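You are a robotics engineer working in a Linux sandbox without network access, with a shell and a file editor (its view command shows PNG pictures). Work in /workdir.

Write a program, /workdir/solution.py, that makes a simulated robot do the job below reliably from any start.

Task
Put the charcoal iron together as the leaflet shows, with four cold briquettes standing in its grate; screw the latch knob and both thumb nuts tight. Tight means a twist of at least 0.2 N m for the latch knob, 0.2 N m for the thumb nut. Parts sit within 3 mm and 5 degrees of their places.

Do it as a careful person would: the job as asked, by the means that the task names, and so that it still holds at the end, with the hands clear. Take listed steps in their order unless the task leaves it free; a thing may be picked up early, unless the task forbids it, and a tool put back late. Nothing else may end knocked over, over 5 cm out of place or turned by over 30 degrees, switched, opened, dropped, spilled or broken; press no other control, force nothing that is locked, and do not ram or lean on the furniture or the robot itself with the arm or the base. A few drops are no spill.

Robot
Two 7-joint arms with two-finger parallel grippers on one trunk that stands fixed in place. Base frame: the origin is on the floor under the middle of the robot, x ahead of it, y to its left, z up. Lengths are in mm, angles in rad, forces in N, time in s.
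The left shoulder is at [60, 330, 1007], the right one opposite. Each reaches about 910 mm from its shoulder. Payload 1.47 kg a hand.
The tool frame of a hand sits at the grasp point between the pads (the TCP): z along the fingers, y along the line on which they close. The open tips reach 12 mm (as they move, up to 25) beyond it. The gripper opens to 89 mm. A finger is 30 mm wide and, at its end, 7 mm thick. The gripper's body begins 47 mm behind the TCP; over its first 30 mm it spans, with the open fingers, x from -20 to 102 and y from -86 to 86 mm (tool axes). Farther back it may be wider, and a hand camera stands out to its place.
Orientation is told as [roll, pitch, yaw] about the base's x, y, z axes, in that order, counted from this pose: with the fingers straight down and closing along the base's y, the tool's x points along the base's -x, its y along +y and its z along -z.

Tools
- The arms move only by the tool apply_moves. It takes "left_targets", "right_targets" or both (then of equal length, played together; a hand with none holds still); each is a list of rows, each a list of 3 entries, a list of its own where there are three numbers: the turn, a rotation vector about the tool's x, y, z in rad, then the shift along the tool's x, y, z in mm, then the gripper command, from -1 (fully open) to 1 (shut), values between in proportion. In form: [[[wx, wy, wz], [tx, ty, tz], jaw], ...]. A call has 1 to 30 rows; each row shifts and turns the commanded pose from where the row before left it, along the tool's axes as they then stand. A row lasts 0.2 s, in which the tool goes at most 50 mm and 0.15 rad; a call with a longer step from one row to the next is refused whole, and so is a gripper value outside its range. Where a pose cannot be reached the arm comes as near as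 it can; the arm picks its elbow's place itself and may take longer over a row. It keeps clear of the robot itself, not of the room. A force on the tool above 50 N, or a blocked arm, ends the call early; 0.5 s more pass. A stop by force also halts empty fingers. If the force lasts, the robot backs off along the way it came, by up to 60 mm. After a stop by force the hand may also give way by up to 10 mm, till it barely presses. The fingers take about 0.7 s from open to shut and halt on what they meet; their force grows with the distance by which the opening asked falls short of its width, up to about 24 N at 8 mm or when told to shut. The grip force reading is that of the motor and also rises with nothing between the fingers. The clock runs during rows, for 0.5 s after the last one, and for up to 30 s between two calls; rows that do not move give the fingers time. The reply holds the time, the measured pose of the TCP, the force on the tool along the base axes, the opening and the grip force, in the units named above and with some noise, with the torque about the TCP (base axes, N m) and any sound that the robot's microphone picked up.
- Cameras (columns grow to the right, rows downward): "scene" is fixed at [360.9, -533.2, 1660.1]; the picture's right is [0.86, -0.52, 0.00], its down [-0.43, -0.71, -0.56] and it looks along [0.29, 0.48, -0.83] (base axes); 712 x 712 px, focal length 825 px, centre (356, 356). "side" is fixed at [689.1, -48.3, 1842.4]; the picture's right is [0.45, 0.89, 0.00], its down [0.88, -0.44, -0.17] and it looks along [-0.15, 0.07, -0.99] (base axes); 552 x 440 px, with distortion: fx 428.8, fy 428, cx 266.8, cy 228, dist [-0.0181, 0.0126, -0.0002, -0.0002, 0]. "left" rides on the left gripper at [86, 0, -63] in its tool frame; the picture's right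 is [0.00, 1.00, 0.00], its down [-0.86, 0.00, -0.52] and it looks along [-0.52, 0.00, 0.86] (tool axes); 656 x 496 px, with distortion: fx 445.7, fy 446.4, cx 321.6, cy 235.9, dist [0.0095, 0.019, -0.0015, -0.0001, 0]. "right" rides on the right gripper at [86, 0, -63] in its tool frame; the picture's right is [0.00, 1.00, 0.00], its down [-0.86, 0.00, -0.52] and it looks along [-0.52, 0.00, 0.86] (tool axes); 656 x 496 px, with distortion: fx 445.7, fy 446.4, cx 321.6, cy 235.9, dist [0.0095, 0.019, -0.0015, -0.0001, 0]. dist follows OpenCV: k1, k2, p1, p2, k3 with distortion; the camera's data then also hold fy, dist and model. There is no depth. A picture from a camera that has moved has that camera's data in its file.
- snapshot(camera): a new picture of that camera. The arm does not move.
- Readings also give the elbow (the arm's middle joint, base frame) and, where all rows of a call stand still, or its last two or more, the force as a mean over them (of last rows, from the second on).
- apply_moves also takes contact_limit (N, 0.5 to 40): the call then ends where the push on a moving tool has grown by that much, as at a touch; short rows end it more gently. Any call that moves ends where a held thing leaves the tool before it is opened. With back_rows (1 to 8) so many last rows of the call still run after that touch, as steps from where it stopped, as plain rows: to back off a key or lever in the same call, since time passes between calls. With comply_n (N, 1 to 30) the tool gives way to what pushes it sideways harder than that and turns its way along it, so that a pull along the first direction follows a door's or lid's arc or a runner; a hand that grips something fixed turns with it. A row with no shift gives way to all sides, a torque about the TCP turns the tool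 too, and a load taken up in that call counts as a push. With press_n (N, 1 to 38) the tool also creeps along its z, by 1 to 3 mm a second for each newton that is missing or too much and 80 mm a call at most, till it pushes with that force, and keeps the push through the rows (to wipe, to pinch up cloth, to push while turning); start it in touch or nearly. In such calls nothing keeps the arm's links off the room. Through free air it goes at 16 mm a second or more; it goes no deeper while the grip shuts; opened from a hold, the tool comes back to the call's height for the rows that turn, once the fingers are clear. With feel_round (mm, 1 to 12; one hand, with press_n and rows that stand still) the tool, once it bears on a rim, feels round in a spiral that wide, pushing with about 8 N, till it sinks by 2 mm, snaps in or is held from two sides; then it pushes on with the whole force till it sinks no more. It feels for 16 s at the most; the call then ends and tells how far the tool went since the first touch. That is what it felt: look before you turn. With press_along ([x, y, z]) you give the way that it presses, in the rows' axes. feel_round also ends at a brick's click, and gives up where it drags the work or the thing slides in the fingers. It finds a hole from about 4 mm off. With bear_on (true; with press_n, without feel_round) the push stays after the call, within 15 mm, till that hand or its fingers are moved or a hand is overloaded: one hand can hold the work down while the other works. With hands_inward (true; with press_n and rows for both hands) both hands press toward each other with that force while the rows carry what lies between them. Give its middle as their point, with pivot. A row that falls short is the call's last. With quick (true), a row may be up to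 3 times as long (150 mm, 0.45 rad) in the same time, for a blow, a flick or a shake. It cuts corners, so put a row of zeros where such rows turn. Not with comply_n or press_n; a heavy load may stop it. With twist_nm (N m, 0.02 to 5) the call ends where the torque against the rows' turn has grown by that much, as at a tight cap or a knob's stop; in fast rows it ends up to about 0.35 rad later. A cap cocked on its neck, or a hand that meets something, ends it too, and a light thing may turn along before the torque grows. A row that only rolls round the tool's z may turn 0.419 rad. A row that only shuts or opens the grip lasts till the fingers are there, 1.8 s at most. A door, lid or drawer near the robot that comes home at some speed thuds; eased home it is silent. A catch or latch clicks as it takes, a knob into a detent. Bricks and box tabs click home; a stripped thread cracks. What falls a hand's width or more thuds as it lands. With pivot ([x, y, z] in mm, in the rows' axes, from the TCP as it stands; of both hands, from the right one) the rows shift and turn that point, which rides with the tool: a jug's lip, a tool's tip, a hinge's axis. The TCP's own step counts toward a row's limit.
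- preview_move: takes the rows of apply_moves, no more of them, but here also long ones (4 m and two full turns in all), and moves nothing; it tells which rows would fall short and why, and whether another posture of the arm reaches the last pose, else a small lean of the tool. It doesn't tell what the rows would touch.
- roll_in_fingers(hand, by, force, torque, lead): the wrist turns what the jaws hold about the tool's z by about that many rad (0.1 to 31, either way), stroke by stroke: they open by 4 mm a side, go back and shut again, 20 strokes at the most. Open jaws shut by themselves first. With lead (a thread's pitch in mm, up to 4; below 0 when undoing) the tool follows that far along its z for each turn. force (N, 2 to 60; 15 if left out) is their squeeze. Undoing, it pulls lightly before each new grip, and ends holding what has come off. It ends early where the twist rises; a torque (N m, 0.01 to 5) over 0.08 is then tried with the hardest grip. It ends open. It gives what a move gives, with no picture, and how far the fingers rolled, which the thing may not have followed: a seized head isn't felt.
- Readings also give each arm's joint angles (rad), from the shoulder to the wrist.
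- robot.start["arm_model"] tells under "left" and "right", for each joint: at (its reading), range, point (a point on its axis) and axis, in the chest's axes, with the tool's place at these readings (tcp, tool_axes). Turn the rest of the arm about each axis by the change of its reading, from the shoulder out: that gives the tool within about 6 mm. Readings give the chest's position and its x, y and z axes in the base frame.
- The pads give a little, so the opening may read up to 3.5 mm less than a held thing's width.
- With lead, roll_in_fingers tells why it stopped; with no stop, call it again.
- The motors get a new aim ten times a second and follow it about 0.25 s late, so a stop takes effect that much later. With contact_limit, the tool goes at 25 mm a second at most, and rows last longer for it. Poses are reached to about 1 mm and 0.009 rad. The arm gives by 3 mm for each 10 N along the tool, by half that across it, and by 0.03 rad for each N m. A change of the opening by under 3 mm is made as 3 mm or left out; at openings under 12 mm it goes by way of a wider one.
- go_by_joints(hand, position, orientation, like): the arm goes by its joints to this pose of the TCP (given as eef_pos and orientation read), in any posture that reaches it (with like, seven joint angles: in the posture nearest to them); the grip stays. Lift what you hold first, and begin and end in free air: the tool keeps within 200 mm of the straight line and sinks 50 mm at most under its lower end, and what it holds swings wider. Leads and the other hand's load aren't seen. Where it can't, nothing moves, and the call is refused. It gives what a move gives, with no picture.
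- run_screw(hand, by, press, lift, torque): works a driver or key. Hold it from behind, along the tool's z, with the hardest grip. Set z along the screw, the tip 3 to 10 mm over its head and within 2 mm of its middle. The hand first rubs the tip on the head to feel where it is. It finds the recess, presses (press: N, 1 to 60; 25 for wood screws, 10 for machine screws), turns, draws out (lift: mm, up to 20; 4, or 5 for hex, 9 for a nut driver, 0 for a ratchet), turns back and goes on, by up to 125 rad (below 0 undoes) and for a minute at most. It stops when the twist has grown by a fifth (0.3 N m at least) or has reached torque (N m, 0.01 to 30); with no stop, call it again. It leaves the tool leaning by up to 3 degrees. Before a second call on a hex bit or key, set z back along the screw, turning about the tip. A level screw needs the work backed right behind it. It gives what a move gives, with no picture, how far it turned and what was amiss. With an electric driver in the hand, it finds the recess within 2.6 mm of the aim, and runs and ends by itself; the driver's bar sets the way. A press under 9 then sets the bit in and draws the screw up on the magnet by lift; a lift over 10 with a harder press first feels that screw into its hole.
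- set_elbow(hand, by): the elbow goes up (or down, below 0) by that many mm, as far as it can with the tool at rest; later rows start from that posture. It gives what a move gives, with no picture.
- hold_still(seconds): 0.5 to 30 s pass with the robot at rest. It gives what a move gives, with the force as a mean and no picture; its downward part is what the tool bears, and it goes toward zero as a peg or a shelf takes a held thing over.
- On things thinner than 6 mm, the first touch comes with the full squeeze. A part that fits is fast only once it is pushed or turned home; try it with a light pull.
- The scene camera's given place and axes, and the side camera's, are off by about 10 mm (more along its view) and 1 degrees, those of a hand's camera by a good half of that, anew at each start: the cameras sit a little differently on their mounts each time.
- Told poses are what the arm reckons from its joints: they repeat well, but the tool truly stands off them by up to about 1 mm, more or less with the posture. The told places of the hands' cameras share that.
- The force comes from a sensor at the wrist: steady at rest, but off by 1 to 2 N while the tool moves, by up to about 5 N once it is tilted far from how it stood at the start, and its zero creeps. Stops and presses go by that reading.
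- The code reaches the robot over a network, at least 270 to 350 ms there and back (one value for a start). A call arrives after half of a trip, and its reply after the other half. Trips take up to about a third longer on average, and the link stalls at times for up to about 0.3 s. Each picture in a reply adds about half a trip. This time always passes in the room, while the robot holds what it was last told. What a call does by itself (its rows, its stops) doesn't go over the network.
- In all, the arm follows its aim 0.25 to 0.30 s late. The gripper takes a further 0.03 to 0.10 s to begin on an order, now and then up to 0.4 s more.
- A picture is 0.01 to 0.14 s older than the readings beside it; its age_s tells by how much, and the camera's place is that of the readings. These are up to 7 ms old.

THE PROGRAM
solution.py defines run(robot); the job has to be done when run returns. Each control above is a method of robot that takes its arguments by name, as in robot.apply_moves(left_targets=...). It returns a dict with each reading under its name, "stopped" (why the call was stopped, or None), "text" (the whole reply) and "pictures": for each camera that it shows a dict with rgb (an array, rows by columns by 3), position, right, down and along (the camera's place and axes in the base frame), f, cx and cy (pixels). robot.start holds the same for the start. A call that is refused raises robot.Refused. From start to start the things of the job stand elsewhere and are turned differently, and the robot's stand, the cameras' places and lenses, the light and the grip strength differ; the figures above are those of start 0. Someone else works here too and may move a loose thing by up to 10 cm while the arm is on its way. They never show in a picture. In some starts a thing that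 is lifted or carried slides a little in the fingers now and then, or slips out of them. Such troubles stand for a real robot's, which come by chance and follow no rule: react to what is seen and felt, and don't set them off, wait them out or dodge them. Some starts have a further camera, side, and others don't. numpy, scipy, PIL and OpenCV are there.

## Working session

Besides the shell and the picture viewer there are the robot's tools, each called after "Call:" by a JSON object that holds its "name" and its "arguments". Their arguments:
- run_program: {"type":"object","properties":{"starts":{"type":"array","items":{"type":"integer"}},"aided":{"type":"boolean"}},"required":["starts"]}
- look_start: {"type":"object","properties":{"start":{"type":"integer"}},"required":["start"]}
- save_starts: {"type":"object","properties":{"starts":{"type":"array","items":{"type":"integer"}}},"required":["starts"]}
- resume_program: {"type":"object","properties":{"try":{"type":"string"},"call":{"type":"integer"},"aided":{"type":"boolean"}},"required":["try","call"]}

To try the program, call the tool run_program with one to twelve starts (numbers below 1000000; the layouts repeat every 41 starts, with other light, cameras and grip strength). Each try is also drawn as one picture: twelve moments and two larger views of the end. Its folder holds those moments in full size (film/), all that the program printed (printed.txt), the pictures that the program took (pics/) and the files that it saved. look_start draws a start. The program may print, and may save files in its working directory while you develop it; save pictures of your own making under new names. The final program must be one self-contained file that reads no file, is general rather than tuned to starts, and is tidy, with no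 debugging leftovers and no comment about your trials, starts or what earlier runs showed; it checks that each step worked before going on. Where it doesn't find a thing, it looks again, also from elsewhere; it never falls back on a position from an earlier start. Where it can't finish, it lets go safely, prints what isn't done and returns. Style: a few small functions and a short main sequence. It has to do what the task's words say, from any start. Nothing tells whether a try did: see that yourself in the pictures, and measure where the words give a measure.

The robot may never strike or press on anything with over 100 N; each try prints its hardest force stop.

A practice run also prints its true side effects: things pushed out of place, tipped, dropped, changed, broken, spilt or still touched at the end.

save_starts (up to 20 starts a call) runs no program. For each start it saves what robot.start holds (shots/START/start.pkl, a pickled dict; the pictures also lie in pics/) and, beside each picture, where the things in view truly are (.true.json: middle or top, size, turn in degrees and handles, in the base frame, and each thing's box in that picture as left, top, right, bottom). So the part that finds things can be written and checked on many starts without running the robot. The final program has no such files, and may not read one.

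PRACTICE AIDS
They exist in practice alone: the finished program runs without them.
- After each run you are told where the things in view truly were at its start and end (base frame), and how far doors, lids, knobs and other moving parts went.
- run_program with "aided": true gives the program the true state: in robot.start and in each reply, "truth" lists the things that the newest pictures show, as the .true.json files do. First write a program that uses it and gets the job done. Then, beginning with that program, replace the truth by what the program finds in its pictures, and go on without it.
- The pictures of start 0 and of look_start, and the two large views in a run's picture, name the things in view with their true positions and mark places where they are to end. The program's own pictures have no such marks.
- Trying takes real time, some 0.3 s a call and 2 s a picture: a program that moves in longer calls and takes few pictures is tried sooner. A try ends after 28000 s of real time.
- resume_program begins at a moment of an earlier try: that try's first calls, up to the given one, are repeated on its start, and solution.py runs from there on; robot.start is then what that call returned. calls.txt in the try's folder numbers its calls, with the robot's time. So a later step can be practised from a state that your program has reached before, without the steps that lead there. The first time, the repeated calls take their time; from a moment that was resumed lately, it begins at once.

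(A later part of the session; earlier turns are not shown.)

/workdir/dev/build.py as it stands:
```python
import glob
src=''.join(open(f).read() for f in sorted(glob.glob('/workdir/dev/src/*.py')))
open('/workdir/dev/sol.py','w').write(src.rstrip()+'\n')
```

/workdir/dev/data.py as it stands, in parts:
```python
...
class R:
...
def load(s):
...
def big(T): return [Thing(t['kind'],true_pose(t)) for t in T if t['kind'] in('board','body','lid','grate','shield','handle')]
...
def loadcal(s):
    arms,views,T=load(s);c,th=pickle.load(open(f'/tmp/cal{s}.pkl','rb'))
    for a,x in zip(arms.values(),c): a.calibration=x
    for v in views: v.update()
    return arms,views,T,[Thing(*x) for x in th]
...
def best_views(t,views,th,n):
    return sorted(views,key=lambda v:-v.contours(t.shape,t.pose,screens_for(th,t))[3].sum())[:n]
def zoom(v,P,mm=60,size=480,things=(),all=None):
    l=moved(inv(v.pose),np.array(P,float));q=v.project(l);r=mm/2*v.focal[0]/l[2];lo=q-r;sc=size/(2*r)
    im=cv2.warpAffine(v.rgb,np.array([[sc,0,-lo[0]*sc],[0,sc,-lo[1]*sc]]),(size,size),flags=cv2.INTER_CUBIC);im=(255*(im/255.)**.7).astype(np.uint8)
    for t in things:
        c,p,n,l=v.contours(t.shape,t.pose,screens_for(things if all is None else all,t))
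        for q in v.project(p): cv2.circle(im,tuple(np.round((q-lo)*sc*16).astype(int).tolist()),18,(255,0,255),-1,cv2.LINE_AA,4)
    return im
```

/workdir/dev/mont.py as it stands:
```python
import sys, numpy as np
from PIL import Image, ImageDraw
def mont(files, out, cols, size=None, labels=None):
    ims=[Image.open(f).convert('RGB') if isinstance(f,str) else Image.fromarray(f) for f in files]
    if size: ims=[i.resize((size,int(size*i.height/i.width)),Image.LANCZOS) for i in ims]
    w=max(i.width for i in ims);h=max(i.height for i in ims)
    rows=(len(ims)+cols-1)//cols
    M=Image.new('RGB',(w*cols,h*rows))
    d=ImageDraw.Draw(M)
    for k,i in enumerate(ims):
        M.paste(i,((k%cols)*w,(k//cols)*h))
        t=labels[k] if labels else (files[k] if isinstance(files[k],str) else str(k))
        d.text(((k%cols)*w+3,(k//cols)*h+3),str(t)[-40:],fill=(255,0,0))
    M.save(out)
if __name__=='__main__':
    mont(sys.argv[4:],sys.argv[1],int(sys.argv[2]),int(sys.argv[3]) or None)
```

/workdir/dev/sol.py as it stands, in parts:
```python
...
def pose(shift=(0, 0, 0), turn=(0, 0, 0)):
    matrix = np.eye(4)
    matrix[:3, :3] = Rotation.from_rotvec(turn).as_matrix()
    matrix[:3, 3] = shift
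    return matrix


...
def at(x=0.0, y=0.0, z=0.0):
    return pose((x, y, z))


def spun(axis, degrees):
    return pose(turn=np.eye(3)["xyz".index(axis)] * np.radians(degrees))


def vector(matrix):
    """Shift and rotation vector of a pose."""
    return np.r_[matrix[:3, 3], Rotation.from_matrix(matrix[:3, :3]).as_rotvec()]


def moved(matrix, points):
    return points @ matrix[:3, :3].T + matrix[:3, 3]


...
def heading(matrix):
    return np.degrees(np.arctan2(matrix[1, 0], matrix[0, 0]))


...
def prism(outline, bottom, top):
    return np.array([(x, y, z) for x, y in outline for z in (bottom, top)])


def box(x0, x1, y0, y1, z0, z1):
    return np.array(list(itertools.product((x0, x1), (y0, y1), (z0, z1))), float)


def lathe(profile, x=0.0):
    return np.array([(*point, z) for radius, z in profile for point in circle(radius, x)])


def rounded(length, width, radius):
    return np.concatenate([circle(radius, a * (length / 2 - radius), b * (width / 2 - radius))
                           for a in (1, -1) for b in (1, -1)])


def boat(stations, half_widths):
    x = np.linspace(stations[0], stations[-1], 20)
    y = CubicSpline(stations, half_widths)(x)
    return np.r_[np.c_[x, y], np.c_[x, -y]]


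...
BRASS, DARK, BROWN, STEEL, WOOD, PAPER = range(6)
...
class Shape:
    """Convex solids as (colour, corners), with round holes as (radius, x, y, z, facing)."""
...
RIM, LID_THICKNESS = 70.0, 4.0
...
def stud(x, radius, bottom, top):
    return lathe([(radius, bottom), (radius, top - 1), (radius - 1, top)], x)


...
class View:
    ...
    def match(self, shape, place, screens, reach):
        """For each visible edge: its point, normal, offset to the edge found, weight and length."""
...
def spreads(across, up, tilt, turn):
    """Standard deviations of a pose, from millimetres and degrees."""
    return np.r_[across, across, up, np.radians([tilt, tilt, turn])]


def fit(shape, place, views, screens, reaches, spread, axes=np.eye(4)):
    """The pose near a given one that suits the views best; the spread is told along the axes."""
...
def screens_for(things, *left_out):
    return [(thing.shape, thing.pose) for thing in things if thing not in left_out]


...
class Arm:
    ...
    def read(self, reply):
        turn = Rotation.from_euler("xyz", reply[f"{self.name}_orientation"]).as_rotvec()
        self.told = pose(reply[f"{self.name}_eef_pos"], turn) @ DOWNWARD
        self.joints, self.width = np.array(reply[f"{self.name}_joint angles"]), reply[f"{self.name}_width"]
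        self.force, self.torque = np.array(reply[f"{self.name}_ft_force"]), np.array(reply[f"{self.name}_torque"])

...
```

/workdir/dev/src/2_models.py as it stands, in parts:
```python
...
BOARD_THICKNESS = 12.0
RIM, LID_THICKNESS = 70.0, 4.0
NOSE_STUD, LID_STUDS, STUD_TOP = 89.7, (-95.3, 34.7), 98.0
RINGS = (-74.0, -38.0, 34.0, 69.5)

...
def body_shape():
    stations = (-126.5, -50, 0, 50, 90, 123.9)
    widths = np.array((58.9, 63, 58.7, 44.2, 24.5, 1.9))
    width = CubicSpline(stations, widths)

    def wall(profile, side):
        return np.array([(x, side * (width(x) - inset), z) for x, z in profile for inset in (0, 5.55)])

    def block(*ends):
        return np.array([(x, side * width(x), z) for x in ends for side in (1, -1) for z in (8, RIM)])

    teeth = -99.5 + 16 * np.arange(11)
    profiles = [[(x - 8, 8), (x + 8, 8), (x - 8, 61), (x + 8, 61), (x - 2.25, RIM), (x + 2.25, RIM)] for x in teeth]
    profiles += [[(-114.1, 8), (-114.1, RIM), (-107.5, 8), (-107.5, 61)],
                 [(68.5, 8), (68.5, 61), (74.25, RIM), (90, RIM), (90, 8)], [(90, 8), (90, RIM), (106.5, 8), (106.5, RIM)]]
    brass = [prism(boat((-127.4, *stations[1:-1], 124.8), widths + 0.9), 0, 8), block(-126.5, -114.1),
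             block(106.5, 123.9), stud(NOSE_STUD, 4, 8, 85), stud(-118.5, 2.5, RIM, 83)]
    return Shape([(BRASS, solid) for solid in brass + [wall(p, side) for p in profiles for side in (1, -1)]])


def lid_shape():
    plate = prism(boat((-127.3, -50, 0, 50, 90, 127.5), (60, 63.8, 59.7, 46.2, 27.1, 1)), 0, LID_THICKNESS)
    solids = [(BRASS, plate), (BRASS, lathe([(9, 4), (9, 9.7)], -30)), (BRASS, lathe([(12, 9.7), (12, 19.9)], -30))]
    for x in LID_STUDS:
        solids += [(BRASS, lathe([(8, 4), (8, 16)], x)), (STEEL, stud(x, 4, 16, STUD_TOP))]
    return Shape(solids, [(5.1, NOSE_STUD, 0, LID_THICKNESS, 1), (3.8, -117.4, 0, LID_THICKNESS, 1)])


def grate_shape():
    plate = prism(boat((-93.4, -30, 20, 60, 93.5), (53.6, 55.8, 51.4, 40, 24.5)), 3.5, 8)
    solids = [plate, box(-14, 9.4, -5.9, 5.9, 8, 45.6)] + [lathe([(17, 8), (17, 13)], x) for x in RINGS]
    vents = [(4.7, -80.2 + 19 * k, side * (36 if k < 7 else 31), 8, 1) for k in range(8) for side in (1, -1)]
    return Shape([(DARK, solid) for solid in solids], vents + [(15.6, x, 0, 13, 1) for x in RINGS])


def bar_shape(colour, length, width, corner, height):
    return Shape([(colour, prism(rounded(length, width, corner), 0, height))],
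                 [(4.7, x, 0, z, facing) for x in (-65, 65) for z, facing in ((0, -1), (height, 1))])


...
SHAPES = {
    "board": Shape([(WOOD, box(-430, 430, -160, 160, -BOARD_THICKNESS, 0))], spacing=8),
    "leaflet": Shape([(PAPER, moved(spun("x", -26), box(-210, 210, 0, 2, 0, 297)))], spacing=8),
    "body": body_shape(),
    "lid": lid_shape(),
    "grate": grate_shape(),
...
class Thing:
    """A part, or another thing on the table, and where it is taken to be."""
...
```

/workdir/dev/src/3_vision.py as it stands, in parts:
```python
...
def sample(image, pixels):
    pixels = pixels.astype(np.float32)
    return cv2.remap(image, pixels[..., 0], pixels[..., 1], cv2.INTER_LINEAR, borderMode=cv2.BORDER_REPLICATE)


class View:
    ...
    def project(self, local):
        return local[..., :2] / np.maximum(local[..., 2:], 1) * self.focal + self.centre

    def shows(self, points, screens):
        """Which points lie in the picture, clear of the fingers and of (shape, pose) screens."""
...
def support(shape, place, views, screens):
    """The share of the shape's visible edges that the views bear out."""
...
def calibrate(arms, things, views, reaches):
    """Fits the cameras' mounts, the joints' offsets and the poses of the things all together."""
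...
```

View /tmp/m.png

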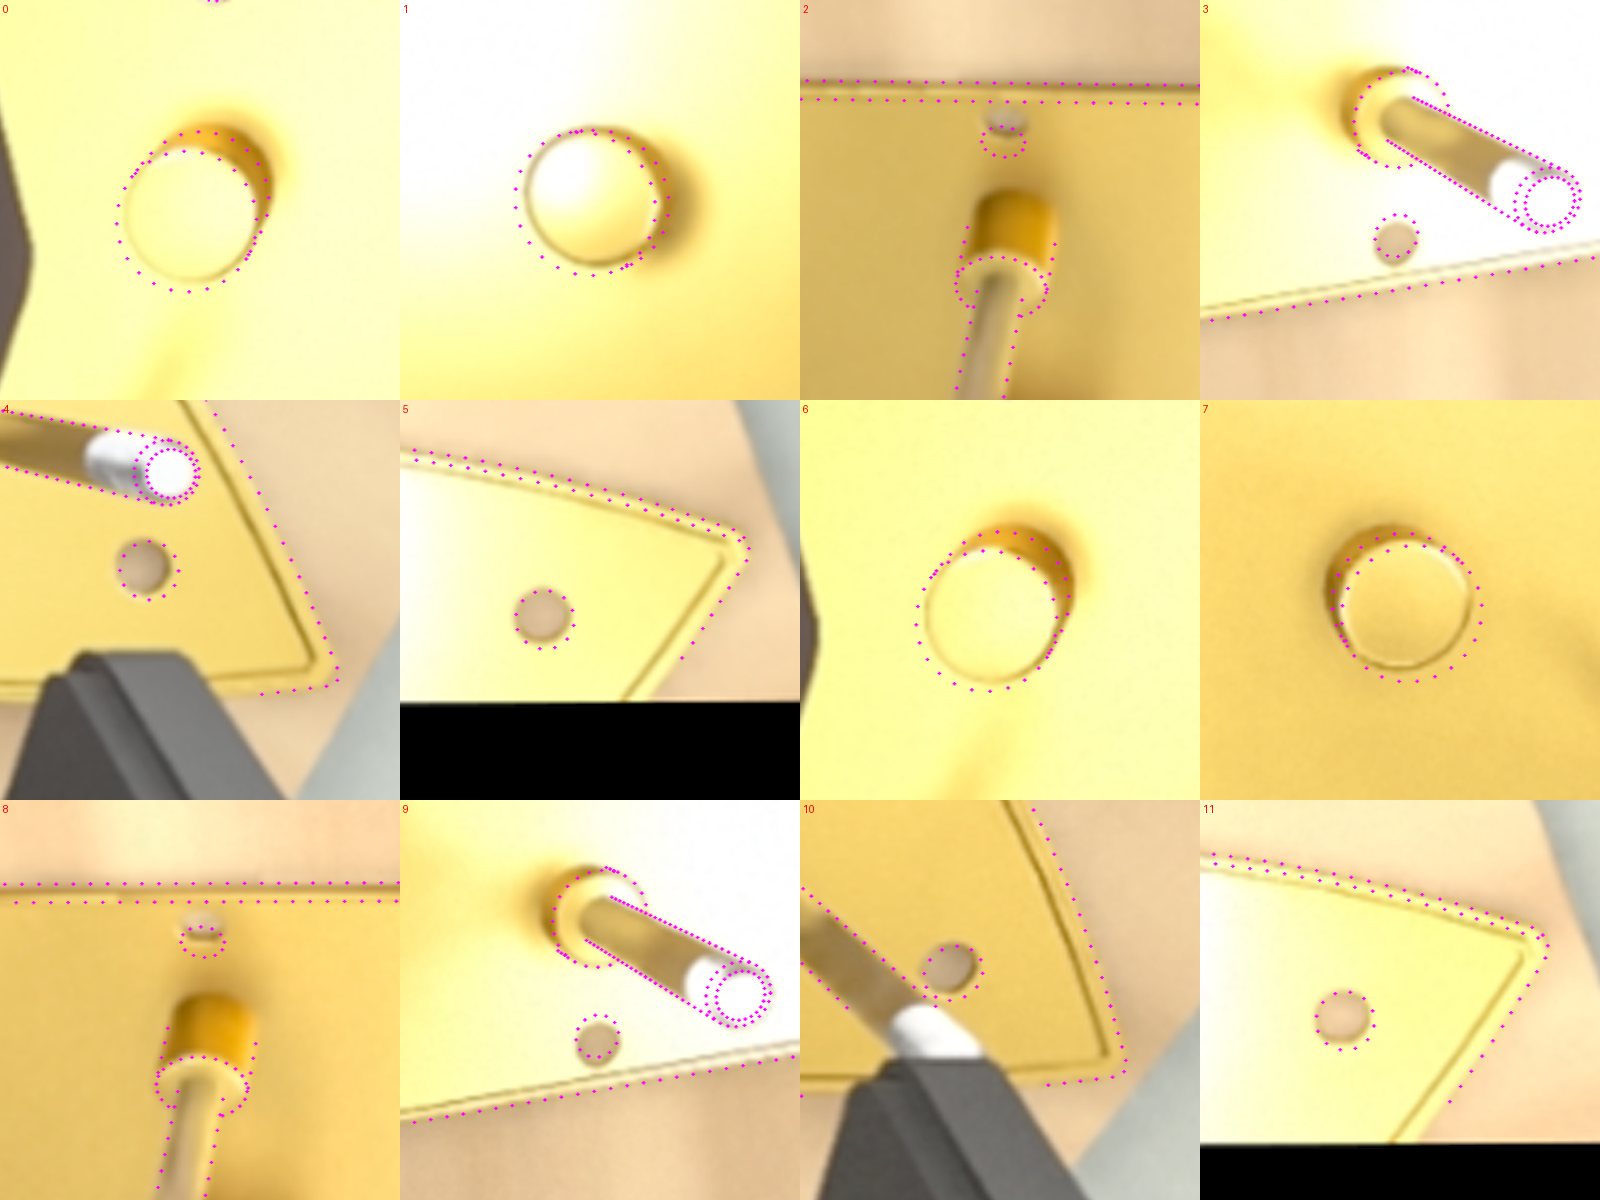

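```bash
cd /workdir/dev && cat > tune.py <<'E'
import sys,time
from data import *
import sol
def lid(p):
    st=(p['x0'],-50,0,50,90,p['x1']);w=np.array([p['w0'],p['w1'],p['w2'],p['w3'],p['w4'],p['w5']])
    plate=prism(boat(st,w),0,p['t'])
    inner=prism(boat((p['x0']+p['i0'],-50,0,50,90,p['x1']-p['i1']),np.r_[w[:5]-p['i'],0.3]),p['t'],p['t']+0.3)
    so=[(BRASS,plate),(BRASS,inner),(BRASS,lathe([(p['kr'],p['t']),(p['kr'],p['kh']-p['kc']),(p['kr']-p['kc'],p['kh'])],p['kx']))]
    for x in (p['kx']-65,p['kx']+65):
        so+=[(BRASS,lathe([(p['cr'],p['t']),(p['cr'],p['ch'])],x)),(STEEL,stud(x,p['sr'],p['ch'],p['st']))]
    return Shape(so,[(p['h1r'],p['h1'],0,p['hz'],1),(p['h2r'],p['h2'],0,p['hz'],1)])
def body(p):
    stations=(p['x0'],-50,0,50,90,p['x1']);widths=np.array([p['w0'],p['w1'],p['w2'],p['w3'],p['w4'],p['w5']]);width=CubicSpline(stations,widths);RIM=p['rim'];S=p['sole'];V=p['v']
    def wall(profile,side): return np.array([(x,side*(width(x)-i),z) for x,z in profile for i in(0,p['th'])])
    def block(*e): return np.array([(x,s*width(x),z) for x in e for s in(1,-1) for z in(S,RIM)])
    teeth=p['t0']+16*np.arange(11);a=p['tw'];e=teeth[-1]+8
    pr=[[(x-8,S),(x+8,S),(x-8,V),(x+8,V),(x-a,RIM),(x+a,RIM)] for x in teeth]
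    pr+=[[(p['b0'],S),(p['b0'],RIM),(teeth[0]-8,S),(teeth[0]-8,V)],[(e,S),(e,V),(e+8-a,RIM),(90,RIM),(90,S)],[(90,S),(90,RIM),(p['b1'],S),(p['b1'],RIM)]]
    br=[prism(boat((p['x0']-p['o0'],*stations[1:-1],p['x1']+p['o1']),widths+p['o']),0,S),block(p['x0'],p['b0']),block(p['b1'],p['x1']),stud(p['n'],p['nr'],S,p['nh']),stud(p['r'],p['rr'],RIM,p['rh'])]
    return Shape([(BRASS,s) for s in br+[wall(q,s) for q in pr for s in(1,-1)]])
def grate(p):
    plate=prism(boat((p['x0'],-30,20,60,p['x1']),(p['w0'],p['w1'],p['w2'],p['w3'],p['w4'])),p['z0'],p['z1']);z=p['z1'];R=(p['r0'],p['r1'],p['r2'],p['r3'])
    so=[plate,box(p['a0'],p['a1'],-p['aw'],p['aw'],z,p['ah'])]+[lathe([(p['ro'],z),(p['ro'],p['rh'])],x) for x in R]
    v=[(p['vr'],p['v0']+p['vd']*k,s*(p['vy'] if k<7 else p['vy2']),z,1) for k in range(8) for s in(1,-1)]
    return Shape([(DARK,s) for s in so],v+[(p['ri'],x,0,p['rh'],1) for x in R])
def bar(c): return lambda p:Shape([(c,prism(rounded(p['l'],p['w'],p['c']),0,p['h']))],[(p['r'],x,0,z,f) for x in(-p['d'],p['d']) for z,f in((0,-1),(p['h'],1))])
def board(p): return Shape([(WOOD,box(-p['l'],p['l'],-p['w'],p['w'],-p['t'],0))],spacing=8)
M=dict(lid=(lid,dict(x0=-127.3,x1=127.5,w0=60,w1=63.8,w2=59.7,w3=46.2,w4=27.1,w5=1,t=3,i=2.5,i0=2.5,i1=5,kr=12,kh=16,kc=.8,kx=-30.3,cr=8,ch=16,sr=4,st=98,h1r=4.8,h1=89.7,h2r=3.8,h2=-119,hz=3)),
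 body=(body,dict(x0=-126.5,x1=123.9,w0=58.9,w1=63,w2=58.7,w3=44.2,w4=24.5,w5=1.9,rim=70,sole=8,v=61,th=5.55,t0=-99.5,tw=2.25,b0=-114.1,b1=106.5,o=.9,o0=.9,o1=.9,n=89.7,nr=4,nh=85,r=-118.5,rr=2.5,rh=83)),
 grate=(grate,dict(x0=-93.4,x1=93.5,w0=53.6,w1=55.8,w2=51.4,w3=40,w4=24.5,z0=3.5,z1=8,a0=-14,a1=9.4,aw=5.9,ah=45.6,r0=-74,r1=-38,r2=34,r3=69.5,ro=17,ri=15.6,rh=13,vr=4.7,v0=-80.2,vd=19,vy=36,vy2=31)),
 shield=(bar(STEEL),dict(l=160,w=50,c=18,h=3,r=4.7,d=65)),handle=(bar(BROWN),dict(l=164,w=28,c=12,h=22,r=4.7,d=65)),board=(board,dict(l=430,w=160,t=12)))
def flat(P,z): return at(P[0,3],P[1,3],z)@spun('z',heading(P))
def score(sh,obs):
    a=b=0
    for P,vs,sc in obs:
        for v in vs:
            _,_,o,w,l=v.match(sh,P,sc,3);a+=(w*np.exp(-.5*(o/.9)**2))@l;b+=l.sum()
    return a/b
def tune(f,p,obs,refit,rounds=3,keep=()):
    for r,step in enumerate((.8,.5,.3)[:rounds]):
        sh=f(p);obs=[(refit(sh,P,vs,sc),vs,sc) for P,vs,sc in obs];s0=score(sh,obs)
        for k in p:
            if k in keep: continue
            for it in range(3):
                try: a,b=[score(f({**p,k:p[k]+d}),obs) for d in(-step,step)]
                except Exception: break
                if max(a,b)>s0+1e-4: p[k]+=step*(1 if b>a else -1);s0=max(a,b)
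                else:
                    if a+b<2*s0-1e-4: p[k]+=float(np.clip(step*.5*(a-b)/(a+b-2*s0),-step/2,step/2));s0=score(f(p),obs)
                    break
        print(round(s0,3),{k:round(v,1) for k,v in p.items()},flush=True)
if __name__=='__main__':
    D=[loadcal(s) for s in(2,7,19,26)]
    for d in D:
        for v in d[1]: v.rgb=None
    for k in sys.argv[1:]:
        obs=[]
        for arms,views,T,th in D:
            t=[t for t in th if t.kind==k][0];B=[t for t in th if t.kind=='board'][0].pose
            z=(B@at(*moved(inv(B),t.pose[:3,3])*(1,1,0)))[2,3]+(9.4 if k=='shield' else 0)
            obs.append((flat(t.pose,z),best_views(t,views,th,6 if k!='body' else 5),screens_for(th,t)))
        print(k);tune(*M[k],obs,lambda sh,P,vs,sc:fit(sh,P,vs,sc,(4,3),spreads(2,.05,.02,1)))
E
(timeout 570 python3 tune.py lid shield handle board grate > /tmp/t1.txt 2>&1 &) ; timeout 570 python3 tune.py body; sleep 5; cat /tmp/t1.txt; free -m
```

```text
body
0.66 {'x0': -126.7, 'x1': 123.8, 'w0': 58.9, 'w1': 62.9, 'w2': 58.6, 'w3': 44.1, 'w4': 24.3, 'w5': 2.0, 'rim': 70.2, 'sole': 9.8, 'v': 60.6, 'th': 5.6, 't0': -99.4, 'tw': 2.2, 'b0': -114.1, 'b1': 106.4, 'o': 0.9, 'o0': 1.1, 'o1': 0.2, 'n': 89.0, 'nr': 4.0, 'nh': 85.2, 'r': -120.9, 'rr': 2.2, 'rh': 81.0}
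0.671 {'x0': -126.7, 'x1': 123.6, 'w0': 58.9, 'w1': 62.8, 'w2': 58.5, 'w3': 44.1, 'w4': 24.3, 'w5': 2.0, 'rim': 70.4, 'sole': 10.0, 'v': 60.7, 'th': 5.6, 't0': -99.4, 'tw': 2.2, 'b0': -114.2, 'b1': 106.4, 'o': 1.0, 'o0': 1.3, 'o1': 0.1, 'n': 88.9, 'nr': 4.1, 'nh': 85.2, 'r': -121.4, 'rr': 2.2, 'rh': 81.0}
0.677 {'x0': -126.6, 'x1': 123.6, 'w0': 58.8, 'w1': 62.8, 'w2': 58.5, 'w3': 44.1, 'w4': 24.2, 'w5': 1.9, 'rim': 70.4, 'sole': 10.4, 'v': 60.8, 'th': 5.6, 't0': -99.4, 'tw': 2.2, 'b0': -114.2, 'b1': 106.5, 'o': 1.1, 'o0': 1.4, 'o1': -0.0, 'n': 88.9, 'nr': 4.2, 'nh': 85.3, 'r': -121.4, 'rr': 2.2, 'rh': 81.0}
lid
0.584 {'x0': -127.1, 'x1': 127.7, 'w0': 60.7, 'w1': 63.7, 'w2': 59.6, 'w3': 46.1, 'w4': 26.8, 'w5': 1.4, 't': 3.3, 'i': 4.0, 'i0': 3.0, 'i1': 6.6, 'kr': 11.7, 'kh': 17.2, 'kc': 0.1, 'kx': -30.4, 'cr': 7.8, 'ch': 16.6, 'sr': 4.0, 'st': 98.7, 'h1r': 4.8, 'h1': 89.1, 'h2r': 3.8, 'h2': -119.5, 'hz': 3.1}
0.611 {'x0': -127.1, 'x1': 127.6, 'w0': 60.5, 'w1': 63.9, 'w2': 59.8, 'w3': 46.0, 'w4': 26.5, 'w5': 1.6, 't': 3.2, 'i': 4.0, 'i0': 2.9, 'i1': 6.2, 'kr': 12.0, 'kh': 16.4, 'kc': 0.1, 'kx': -30.5, 'cr': 7.9, 'ch': 16.5, 'sr': 3.9, 'st': 98.7, 'h1r': 4.6, 'h1': 89.0, 'h2r': 3.8, 'h2': -119.4, 'hz': 2.8}
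0.618 {'x0': -127.0, 'x1': 127.7, 'w0': 60.4, 'w1': 64.0, 'w2': 59.8, 'w3': 45.9, 'w4': 26.5, 'w5': 1.4, 't': 3.0, 'i': 4.0, 'i0': 2.8, 'i1': 6.2, 'kr': 12.0, 'kh': 16.2, 'kc': 0.1, 'kx': -30.5, 'cr': 7.9, 'ch': 16.5, 'sr': 4.0, 'st': 98.7, 'h1r': 4.6, 'h1': 89.0, 'h2r': 3.8, 'h2': -119.4, 'hz': 2.6}
shield
0.843 {'l': 159.7, 'w': 50.1, 'c': 18.2, 'h': 2.9, 'r': 4.5, 'd': 65.0}
0.845 {'l': 159.7, 'w': 50.2, 'c': 18.4, 'h': 2.9, 'r': 4.4, 'd': 65.0}
0.846 {'l': 159.8, 'w': 50.2, 'c': 18.4, 'h': 2.9, 'r': 4.5, 'd': 65.0}
handle
0.77 {'l': 163.9, 'w': 27.8, 'c': 11.9, 'h': 22.0, 'r': 4.6, 'd': 65.0}
0.771 {'l': 163.9, 'w': 27.8, 'c': 12.0, 'h': 22.0, 'r': 4.6, 'd': 65.1}
0.77 {'l': 164.1, 'w': 27.8, 'c': 12.2, 'h': 22.0, 'r': 4.6, 'd': 65.0}
board
0.939 {'l': 430.0, 'w': 160.0, 't': 12}
0.94 {'l': 430.1, 'w': 160.0, 't': 12}
0.94 {'l': 430.1, 'w': 160.0, 't': 12}
grate
0.711 {'x0': -93.4, 'x1': 93.6, 'w0': 53.1, 'w1': 55.6, 'w2': 51.2, 'w3': 40.0, 'w4': 24.5, 'z0': 5.9, 'z1': 8.2, 'a0': -13.2, 'a1': 9.0, 'aw': 5.2, 'ah': 44.9, 'r0': -74.0, 'r1': -38.5, 'r2': 34.0, 'r3': 69.8, 'ro': 16.5, 'ri': 16.4, 'rh': 12.2, 'vr': 4.9, 'v0': -80.2, 'vd': 19.0, 'vy': 36.0, 'vy2': 31.0}
0.722 {'x0': -93.4, 'x1': 93.6, 'w0': 53.2, 'w1': 55.6, 'w2': 51.2, 'w3': 40.1, 'w4': 24.5, 'z0': 7.4, 'z1': 8.2, 'a0': -13.4, 'a1': 9.0, 'aw': 5.2, 'ah': 44.9, 'r0': -74.3, 'r1': -38.2, 'r2': 33.8, 'r3': 69.9, 'ro': 16.5, 'ri': 16.4, 'rh': 12.1, 'vr': 5.0, 'v0': -80.2, 'vd': 19.0, 'vy': 36.0, 'vy2': 31.1}
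0.723 {'x0': -93.4, 'x1': 93.7, 'w0': 53.2, 'w1': 55.6, 'w2': 51.2, 'w3': 40.1, 'w4': 24.5, 'z0': 7.9, 'z1': 8.4, 'a0': -13.4, 'a1': 9.0, 'aw': 5.1, 'ah': 44.7, 'r0': -74.3, 'r1': -38.2, 'r2': 33.8, 'r3': 69.9, 'ro': 16.6, 'ri': 16.4, 'rh': 12.1, 'vr': 5.0, 'v0': -80.2, 'vd': 19.0, 'vy': 36.0, 'vy2': 31.0}
               total        used        free      shared  buff/cache   available
Mem:            3984         312        3543          13         351        3671
Swap:              0           0           0
```

```bash
cd /workdir/dev && python3 - <<'E'
from tune import *
from mont import mont
pb={'x0': -126.6, 'x1': 123.6, 'w0': 58.8, 'w1': 62.8, 'w2': 58.5, 'w3': 44.1, 'w4': 24.2, 'w5': 1.9, 'rim': 70.4, 'sole': 10.4, 'v': 60.8, 'th': 5.6, 't0': -99.4, 'tw': 2.2, 'b0': -114.2, 'b1': 106.5, 'o': 1.1, 'o0': 1.4, 'o1': -0.0, 'n': 88.9, 'nr': 4.2, 'nh': 85.3, 'r': -119.5, 'rr': 2.7, 'rh': 81.0}
SHAPES['body']=body(pb)
ims=[];
for s in (26,):
  arms,views,T,th=loadcal(s)
  for k,p,n,mm in (('body',(-119,0,76),6,40),('body',(95,0,76),4,60),('grate',(-93,40,4),3,60),('grate',(0,0,25),3,70)):
    t=[t for t in th if t.kind==k][0]
    P=moved(t.pose,np.array(p,float));vs=[v for v in views if v.shows(P[None]+(0,0,12),screens_for(th,t))[0]]
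    vs.sort(key=lambda v:(v.pose[2,3]-P[2])/norm(v.pose[:3,3]-P)+norm(v.pose[:3,3]-P)/300)
    ims+=[zoom(v,P,mm,400,[t]) for v in vs[:n]]
mont(ims,'/tmp/m.png',4)
E
```

```text
(no output)
```

View /tmp/m.png

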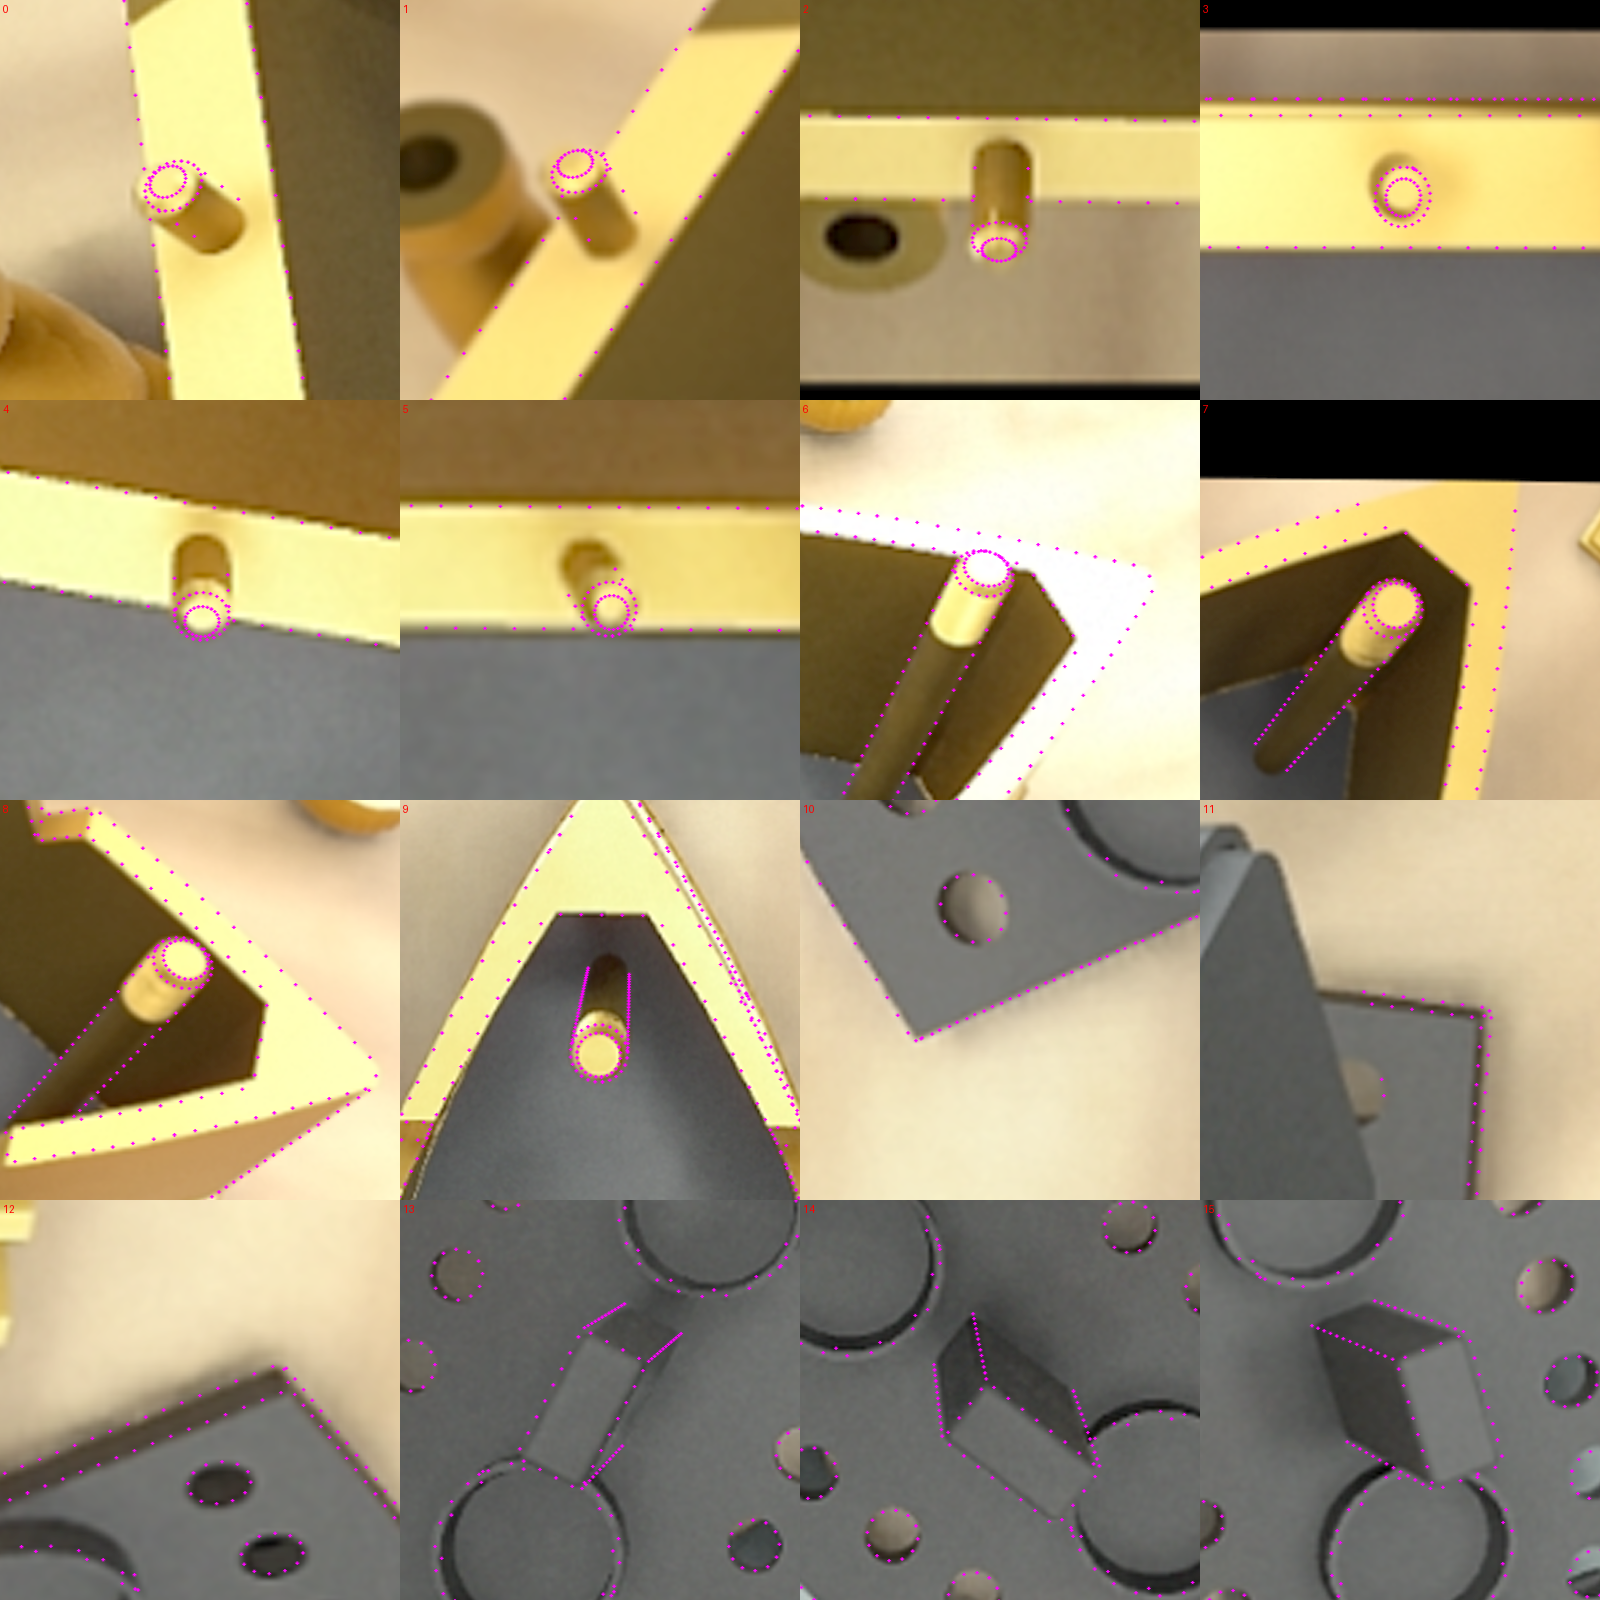

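```bash
cd /workdir/dev && python3 - <<'E'
s=open('src/2_models.py').read()
def rep(a,b):
    global s
    assert a in s,a
    s=s.replace(a,b)
rep('''RIM, LID_THICKNESS = 70.0, 4.0
NOSE_STUD, LID_STUDS, STUD_TOP = 89.7, (-95.3, 34.7), 98.0
RINGS = (-74.0, -38.0, 34.0, 69.5)''','''RIM, LID_THICKNESS = 70.0, 3.0
NOSE_STUD, REAR_PIN, LID_STUDS, STUD_TOP = 89.0, -119.9, (-95.5, 34.5), 98.0
RINGS = (-74.2, -38.2, 33.8, 69.8)''')
rep('''stations = (-126.5, -50, 0, 50, 90, 123.9)
    widths = np.array((58.9, 63, 58.7, 44.2, 24.5, 1.9))''','''stations = (-126.6, -50, 0, 50, 90, 123.7)
    widths = np.array((58.8, 62.8, 58.5, 44.1, 24.3, 1.9))''')
rep('''prism(boat((-127.4, *stations[1:-1], 124.8), widths + 0.9), 0, 8), block(-126.5, -114.1),
             block(106.5, 123.9), stud(NOSE_STUD, 4, 8, 85), stud(-118.5, 2.5, RIM, 83)]''','''prism(boat((-127.7, *stations[1:-1], 124.5), widths + 1), 0, 10), block(-126.6, -114.1),
             block(106.5, 123.7), stud(NOSE_STUD, 4, 8, 85), stud(REAR_PIN, 3, RIM, 80)]''')
rep('''    plate = prism(boat((-127.3, -50, 0, 50, 90, 127.5), (60, 63.8, 59.7, 46.2, 27.1, 1)), 0, LID_THICKNESS)
    solids = [(BRASS, plate), (BRASS, lathe([(9, 4), (9, 9.7)], -30)), (BRASS, lathe([(12, 9.7), (12, 19.9)], -30))]
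    for x in LID_STUDS:
        solids += [(BRASS, lathe([(8, 4), (8, 16)], x)), (STEEL, stud(x, 4, 16, STUD_TOP))]
    return Shape(solids, [(5.1, NOSE_STUD, 0, LID_THICKNESS, 1), (3.8, -117.4, 0, LID_THICKNESS, 1)])''',
'''    plate = prism(boat((-127.1, -50, 0, 50, 90, 127.6), (60.4, 64, 59.8, 45.9, 26.5, 1.4)), 0, LID_THICKNESS)
    bead = prism(boat((-124.2, -50, 0, 50, 90, 121.4), (56.4, 60, 55.8, 41.9, 22.5, 0.3)), LID_THICKNESS, 3.3)
    solids = [(BRASS, plate), (BRASS, bead), (BRASS, lathe([(12, 3), (12, 16)], np.mean(LID_STUDS)))]
    for x in LID_STUDS:
        solids += [(BRASS, lathe([(8, 3), (8, 16)], x)), (STEEL, stud(x, 4, 16, STUD_TOP))]
    return Shape(solids, [(4.6, NOSE_STUD, 0, 3.4, 1), (3.8, REAR_PIN, 0, 3.4, 1)])''')
rep('''(53.6, 55.8, 51.4, 40, 24.5)), 3.5, 8)
    solids = [plate, box(-14, 9.4, -5.9, 5.9, 8, 45.6)]''','''(53.3, 55.6, 51.2, 40, 24.5)), 3, 8)
    solids = [plate, box(-13.7, 9.3, -5.7, 5.7, 8, 45.3)]''')
rep('(4.7, -80.2 + 19','(4.9, -80.2 + 19')
rep('[(4.7, x, 0, z, facing)','[(4.55, x, 0, z, facing)')
open('src/2_models.py','w').write(s)
E
cat > src/4_finding.py <<'E'

# ---------------------------------------------------------------- finding things

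CELL = 4
GRID = np.stack(np.mgrid[150:1000:CELL, -780:700:CELL], -1).astype(float)
ROUND_PARTS = {"briquette": 4, "knob": 1, "pillar": 2, "nut": 2}
SLICES = {"board": (WOOD, -1, 0), "body": (BRASS, 40, 40), "lid": (BRASS, 1, 3), "grate": (DARK, 6, 8),
          "shield": (STEEL, 1, 12), "handle": (BROWN, 11, 15), "briquette": (DARK, 20, 3),
          "knob": (BROWN, 27, 6), "pillar": (BRASS, 22, 3), "nut": (BRASS, 7, 3)}


def top_view(views, material, level, screens):
    """How much each cell of the grid, at that height, looks like the material."""
    points = np.dstack([GRID, np.full(GRID.shape[:2], level)])
    total, count = 0.1, 0.5
    for view in views:
        shown = view.shows(points.reshape(-1, 3), screens).reshape(GRID.shape[:2])
        total += shown * sample(view.materials[material], view.project(moved(inv(view.pose), points)))
        count += shown
    return (total / count).astype(np.float32)


def likely_places(kind, views, level, screens, count):
    """Level poses where a slice through the part suits the top view best."""
    material, height, above = SLICES[kind]
    shape, seen = SHAPES[kind], top_view(views, material, level + above, screens)
    reach = int(shape.radius / CELL) + 6
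    x, y = np.mgrid[-reach:reach + 1, -reach:reach + 1] * CELL
    yaws = [0] if kind in ROUND_PARTS else np.arange(0, 360, min(10, 1200 / shape.radius))
    scores = []
    for yaw in yaws:
        gaps = shape.gaps(moved(spun("z", -yaw), np.c_[x.ravel(), y.ravel(), height + 0 * x.ravel()])).min(1)
        inside, around = gaps < 0, (gaps > 5) & (gaps < 16)
        scores.append(cv2.filter2D(seen, -1, (inside / inside.sum() - around / around.sum()).reshape(x.shape)))
    best, turns = np.max(scores, 0), np.argmax(scores, 0)
    peaks = np.argwhere((best == cv2.dilate(best, np.ones((7, 7)))) & (best > 0.12))
    peaks = sorted(map(tuple, peaks), key=lambda peak: -best[peak])[:count]
    return [at(*GRID[peak], level + above) @ spun("z", yaws[turns[peak]]) @ at(z=-height) for peak in peaks]


def nearest_views(point, views, screens, count):
    """The closest views that show a point."""
    showing = [view for view in views if view.shows(point[None], screens)[0]]
    return sorted(showing, key=lambda view: norm(view.pose[:3, 3] - point))[:count]


def attitudes(kind, place, room):
    """The ways in which a round part may stand, lean or lie around a likely place."""
    pivot = at(z=SLICES[kind][1])
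    for tilt, count in ((0, 1), (30, 4), (60, 8), (90, 12)):
        for yaw in np.arange(0, 180 if tilt == 90 and kind != "knob" else 360, 360 / count):
            guess = at(*(place @ pivot)[:3, 3]) @ spun("z", yaw) @ spun("y", tilt) @ inv(pivot)
            yield at(z=-room.gaps(guess, SHAPES[kind].corners, 0)[0]) @ guess


def best_fit(shape, guesses, views, screens):
    """Fits all guesses roughly and the better ones closely. Gives the best pose and its support."""
    for reaches, kept in (((12, 8, 5), 4), ((8, 5, 4, 3, 3), 1)):
        guesses = [fit(shape, guess, views, screens, reaches, spreads(8, 4, 12, 12)) for guess in guesses]
        rated = sorted(((support(shape, guess, views, screens), k) for k, guess in enumerate(guesses)), reverse=True)
        guesses = [guesses[k] for _, k in rated[:kept]]
    return guesses[0], rated[0][0]
E
python3 build.py; cat > d1.py <<'E'
import sys,time
from data import *
from mont import mont
for s in map(int,sys.argv[1:]):
    arms,views,T=load(s);A=list(arms.values());tr={t.kind:t for t in big(T)}
    over=[v for k,v in enumerate(views) if k==0 or v.arm is not views[k-1].arm]
    t0=time.time();out=[]
    def err(k,P):
        d=vector(inv(tr[k].pose)@P);y=np.degrees(d[5])
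        if k in('board','shield','handle'): y=(y+90)%180-90
        return f'{k}{np.round(P[:3,3]-tr[k].pose[:3,3],0)}{y:.0f}'
    P=likely_places('board',over,752,[],1)[0];out.append(err('board',P))
    P=fit(SHAPES['board'],P,over,[],(24,16,10,6),spreads(20,2,.3,3));out.append(err('board',P))
    th=[Thing('board',P)]
    calibrate(A,th,views,(24,16,10,6));out.append(err('board',th[0].pose))
    for k in('body','lid','grate','shield','handle'):
        sc=screens_for(th[1:])
        G=likely_places(k,views,th[0].pose[2,3],sc,3);R=[]
        for g in G:
            vs=nearest_views(moved(g,SHAPES[k].middle),views,sc,6)
            if vs: R.append(best_fit(SHAPES[k],[g],vs,sc))
        P,q=max(R,key=lambda r:r[1]);out.append(err(k,P)+str([round(float(r[1]),2) for r in R]));th.append(Thing(k,P))
    calibrate(A,th,views,(6,4,3,3))
    print(s,round(time.time()-t0),' '.join(out))
    pickle.dump(([a.calibration for a in A],[(t.kind,t.pose) for t in th]),open(f'/tmp/cal{s}.pkl','wb'))
E
(python3 d1.py 1 2 4 5 7 9 > /tmp/a.txt 2>&1 &); python3 d1.py 13 17 19 21 26 30; sleep 3; cat /tmp/a.txt
```

```text
13 26 board[-8. 12.  1.]2 board[-5.  2.  3.]1 board[-1.  0. -1.]-0 body[-2.  6. -1.]1[0.26, 0.16, 0.18] lid[-2. -1. -2.]0[0.61, 0.2, 0.19] grate[-1. -0. -2.]-0[0.64, 0.17, 0.19] shield[-2.  1. -0.]0[0.79, 0.42, 0.49] handle[-1.  0. -1.]0[0.77, 0.27, 0.17]
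17 29 board[0. 0. 1.]2 board[ 1. -2. 10.]1 board[-1.  0. -0.]0 body[-2.  1.  1.]1[0.31, 0.13, 0.13] lid[-1. -0. -0.]-0[0.56, 0.18, 0.14] grate[-2. -1. -1.]-0[0.61, 0.15, 0.16] shield[-1.  0.  1.]0[0.83, 0.36, 0.43] handle[-1.  0.  0.]0[0.74, 0.1, 0.31]
19 29 board[2. 0. 1.]-1 board[-0.  2.  3.]0 board[-1.  0. -1.]0 body[ 1.  6. -1.]1[0.24, 0.13, 0.05] lid[-1. -1. -1.]0[0.64, 0.22, 0.19] grate[-1. -0. -1.]0[0.64, 0.11, 0.08] shield[-1.  1. -0.]0[0.81, 0.5, 0.49] handle[-0.  0. -0.]-0[0.79, 0.27, 0.16]
21 29 board[0. 2. 1.]2 board[-0. -0.  0.]1 board[-1.  1. -1.]0 body[-2.  2.  0.]1[0.42, 0.1, 0.13] lid[-0.  1.  1.]0[0.58, 0.14, 0.17] grate[-1.  1. -1.]0[0.69, 0.19, 0.21] shield[-0.  1.  0.]0[0.87, 0.41, 0.43] handle[-0.  1. -0.]0[0.82, 0.32, 0.12]
26 28 board[-6.  4.  1.]-1 board[-6.  1. -1.]-1 board[-0.  1. -1.]0 body[0. 1. 0.]0[0.71, 0.08, 0.07] lid[ 0. -0.  1.]-0[0.65, 0.15, 0.17] grate[ 0.  0. -0.]0[0.7] shield[0. 1. 1.]0[0.88, 0.5, 0.13] handle[ 1.  1. -0.]0[0.86, 0.26, 0.18]
30 27 board[ 6. 10.  1.]-1 board[4. 9. 2.]-0 board[-0.  1. -0.]0 body[-0.  2.  0.]2[0.31, 0.08, 0.11] lid[0. 0. 0.]0[0.62, 0.17, 0.12] grate[-1.  1. -0.]0[0.58] shield[0. 2. 1.]0[0.84, 0.52, 0.45] handle[ 0.  2. -0.]1[0.77, 0.08, 0.26]
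1 26 board[ 0. 26.  1.]2 board[ 1. 10. -2.]1 board[-0.  1. -0.]0 body[-1.  1.  0.]0[0.68, 0.09, 0.1] lid[-0. -0.  0.]0[0.57, 0.16, 0.18] grate[-1.  0. -0.]0[0.64, 0.17, 0.21] shield[0. 1. 1.]0[0.84, 0.41, 0.41] handle[ 1.  1. -0.]0[0.81, 0.26, 0.09]
2 27 board[-4.  8.  1.]-1 board[-1.  7. -2.]0 board[-1. -0. -1.]-0 body[-1.  4.  0.]1[0.24, 0.11, 0.11] lid[-1. -1. -1.]-0[0.63, 0.2, 0.18] grate[-1. -0. -1.]-0[0.69, 0.09] shield[-1. -0. -1.]0[0.85, 0.52, 0.51] handle[-1. -0. -1.]0[0.83, 0.24, 0.09]
4 29 board[-16.  -6.   1.]-1 board[-5. -7. -3.]0 board[-0. -0. -1.]-0 body[-0. -1. -0.]-0[0.59, 0.04, 0.07] lid[-1. -1. -0.]-0[0.61, 0.15, 0.12] grate[ 1. -0. -1.]-1[0.61, 0.17, 0.12] shield[-1. -0.  1.]-0[0.79, 0.41, 0.33] handle[ 0. -0.  0.]-0[0.77, 0.1, 0.28]
5 30 board[2. 6. 1.]-1 board[ 5.  3. -6.]0 board[ 0.  0. -1.]0 body[ 0. -1.  2.]1[0.31, 0.1, 0.1] lid[ 0. -1.  0.]-0[0.64, 0.16, 0.11] grate[ 0. -2. -1.]0[0.51, 0.19, 0.12] shield[0. 0. 0.]0[0.85, 0.52, 0.59] handle[ 1.  0. -0.]-0[0.79, 0.18, 0.14]
7 28 board[-2.  8.  1.]-1 board[0. 6. 4.]-0 board[-0. -0. -0.]0 body[-0.  0.  0.]0[0.72, 0.11, 0.1] lid[ 0. -1.  1.]-0[0.67, 0.15, 0.14] grate[-1. -1. -0.]0[0.7, 0.07] shield[-0. -0.  1.]0[0.91, 0.46, 0.49] handle[0. 0. 1.]-0[0.81, 0.14, 0.17]
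9 27 board[ 6. -2.  1.]2 board[ 2. -2.  2.]1 board[-0. -0. -1.]-0 body[ 0. -1.  0.]2[0.28, 0.1, 0.08] lid[-1. -1.  0.]-0[0.59, 0.18, 0.2] grate[ 0. -0. -1.]0[0.71, 0.29] shield[-1. -0.  1.]-0[0.84, 0.4, 0.4] handle[-0. -0.  0.]-0[0.86, 0.3, 0.09]
```

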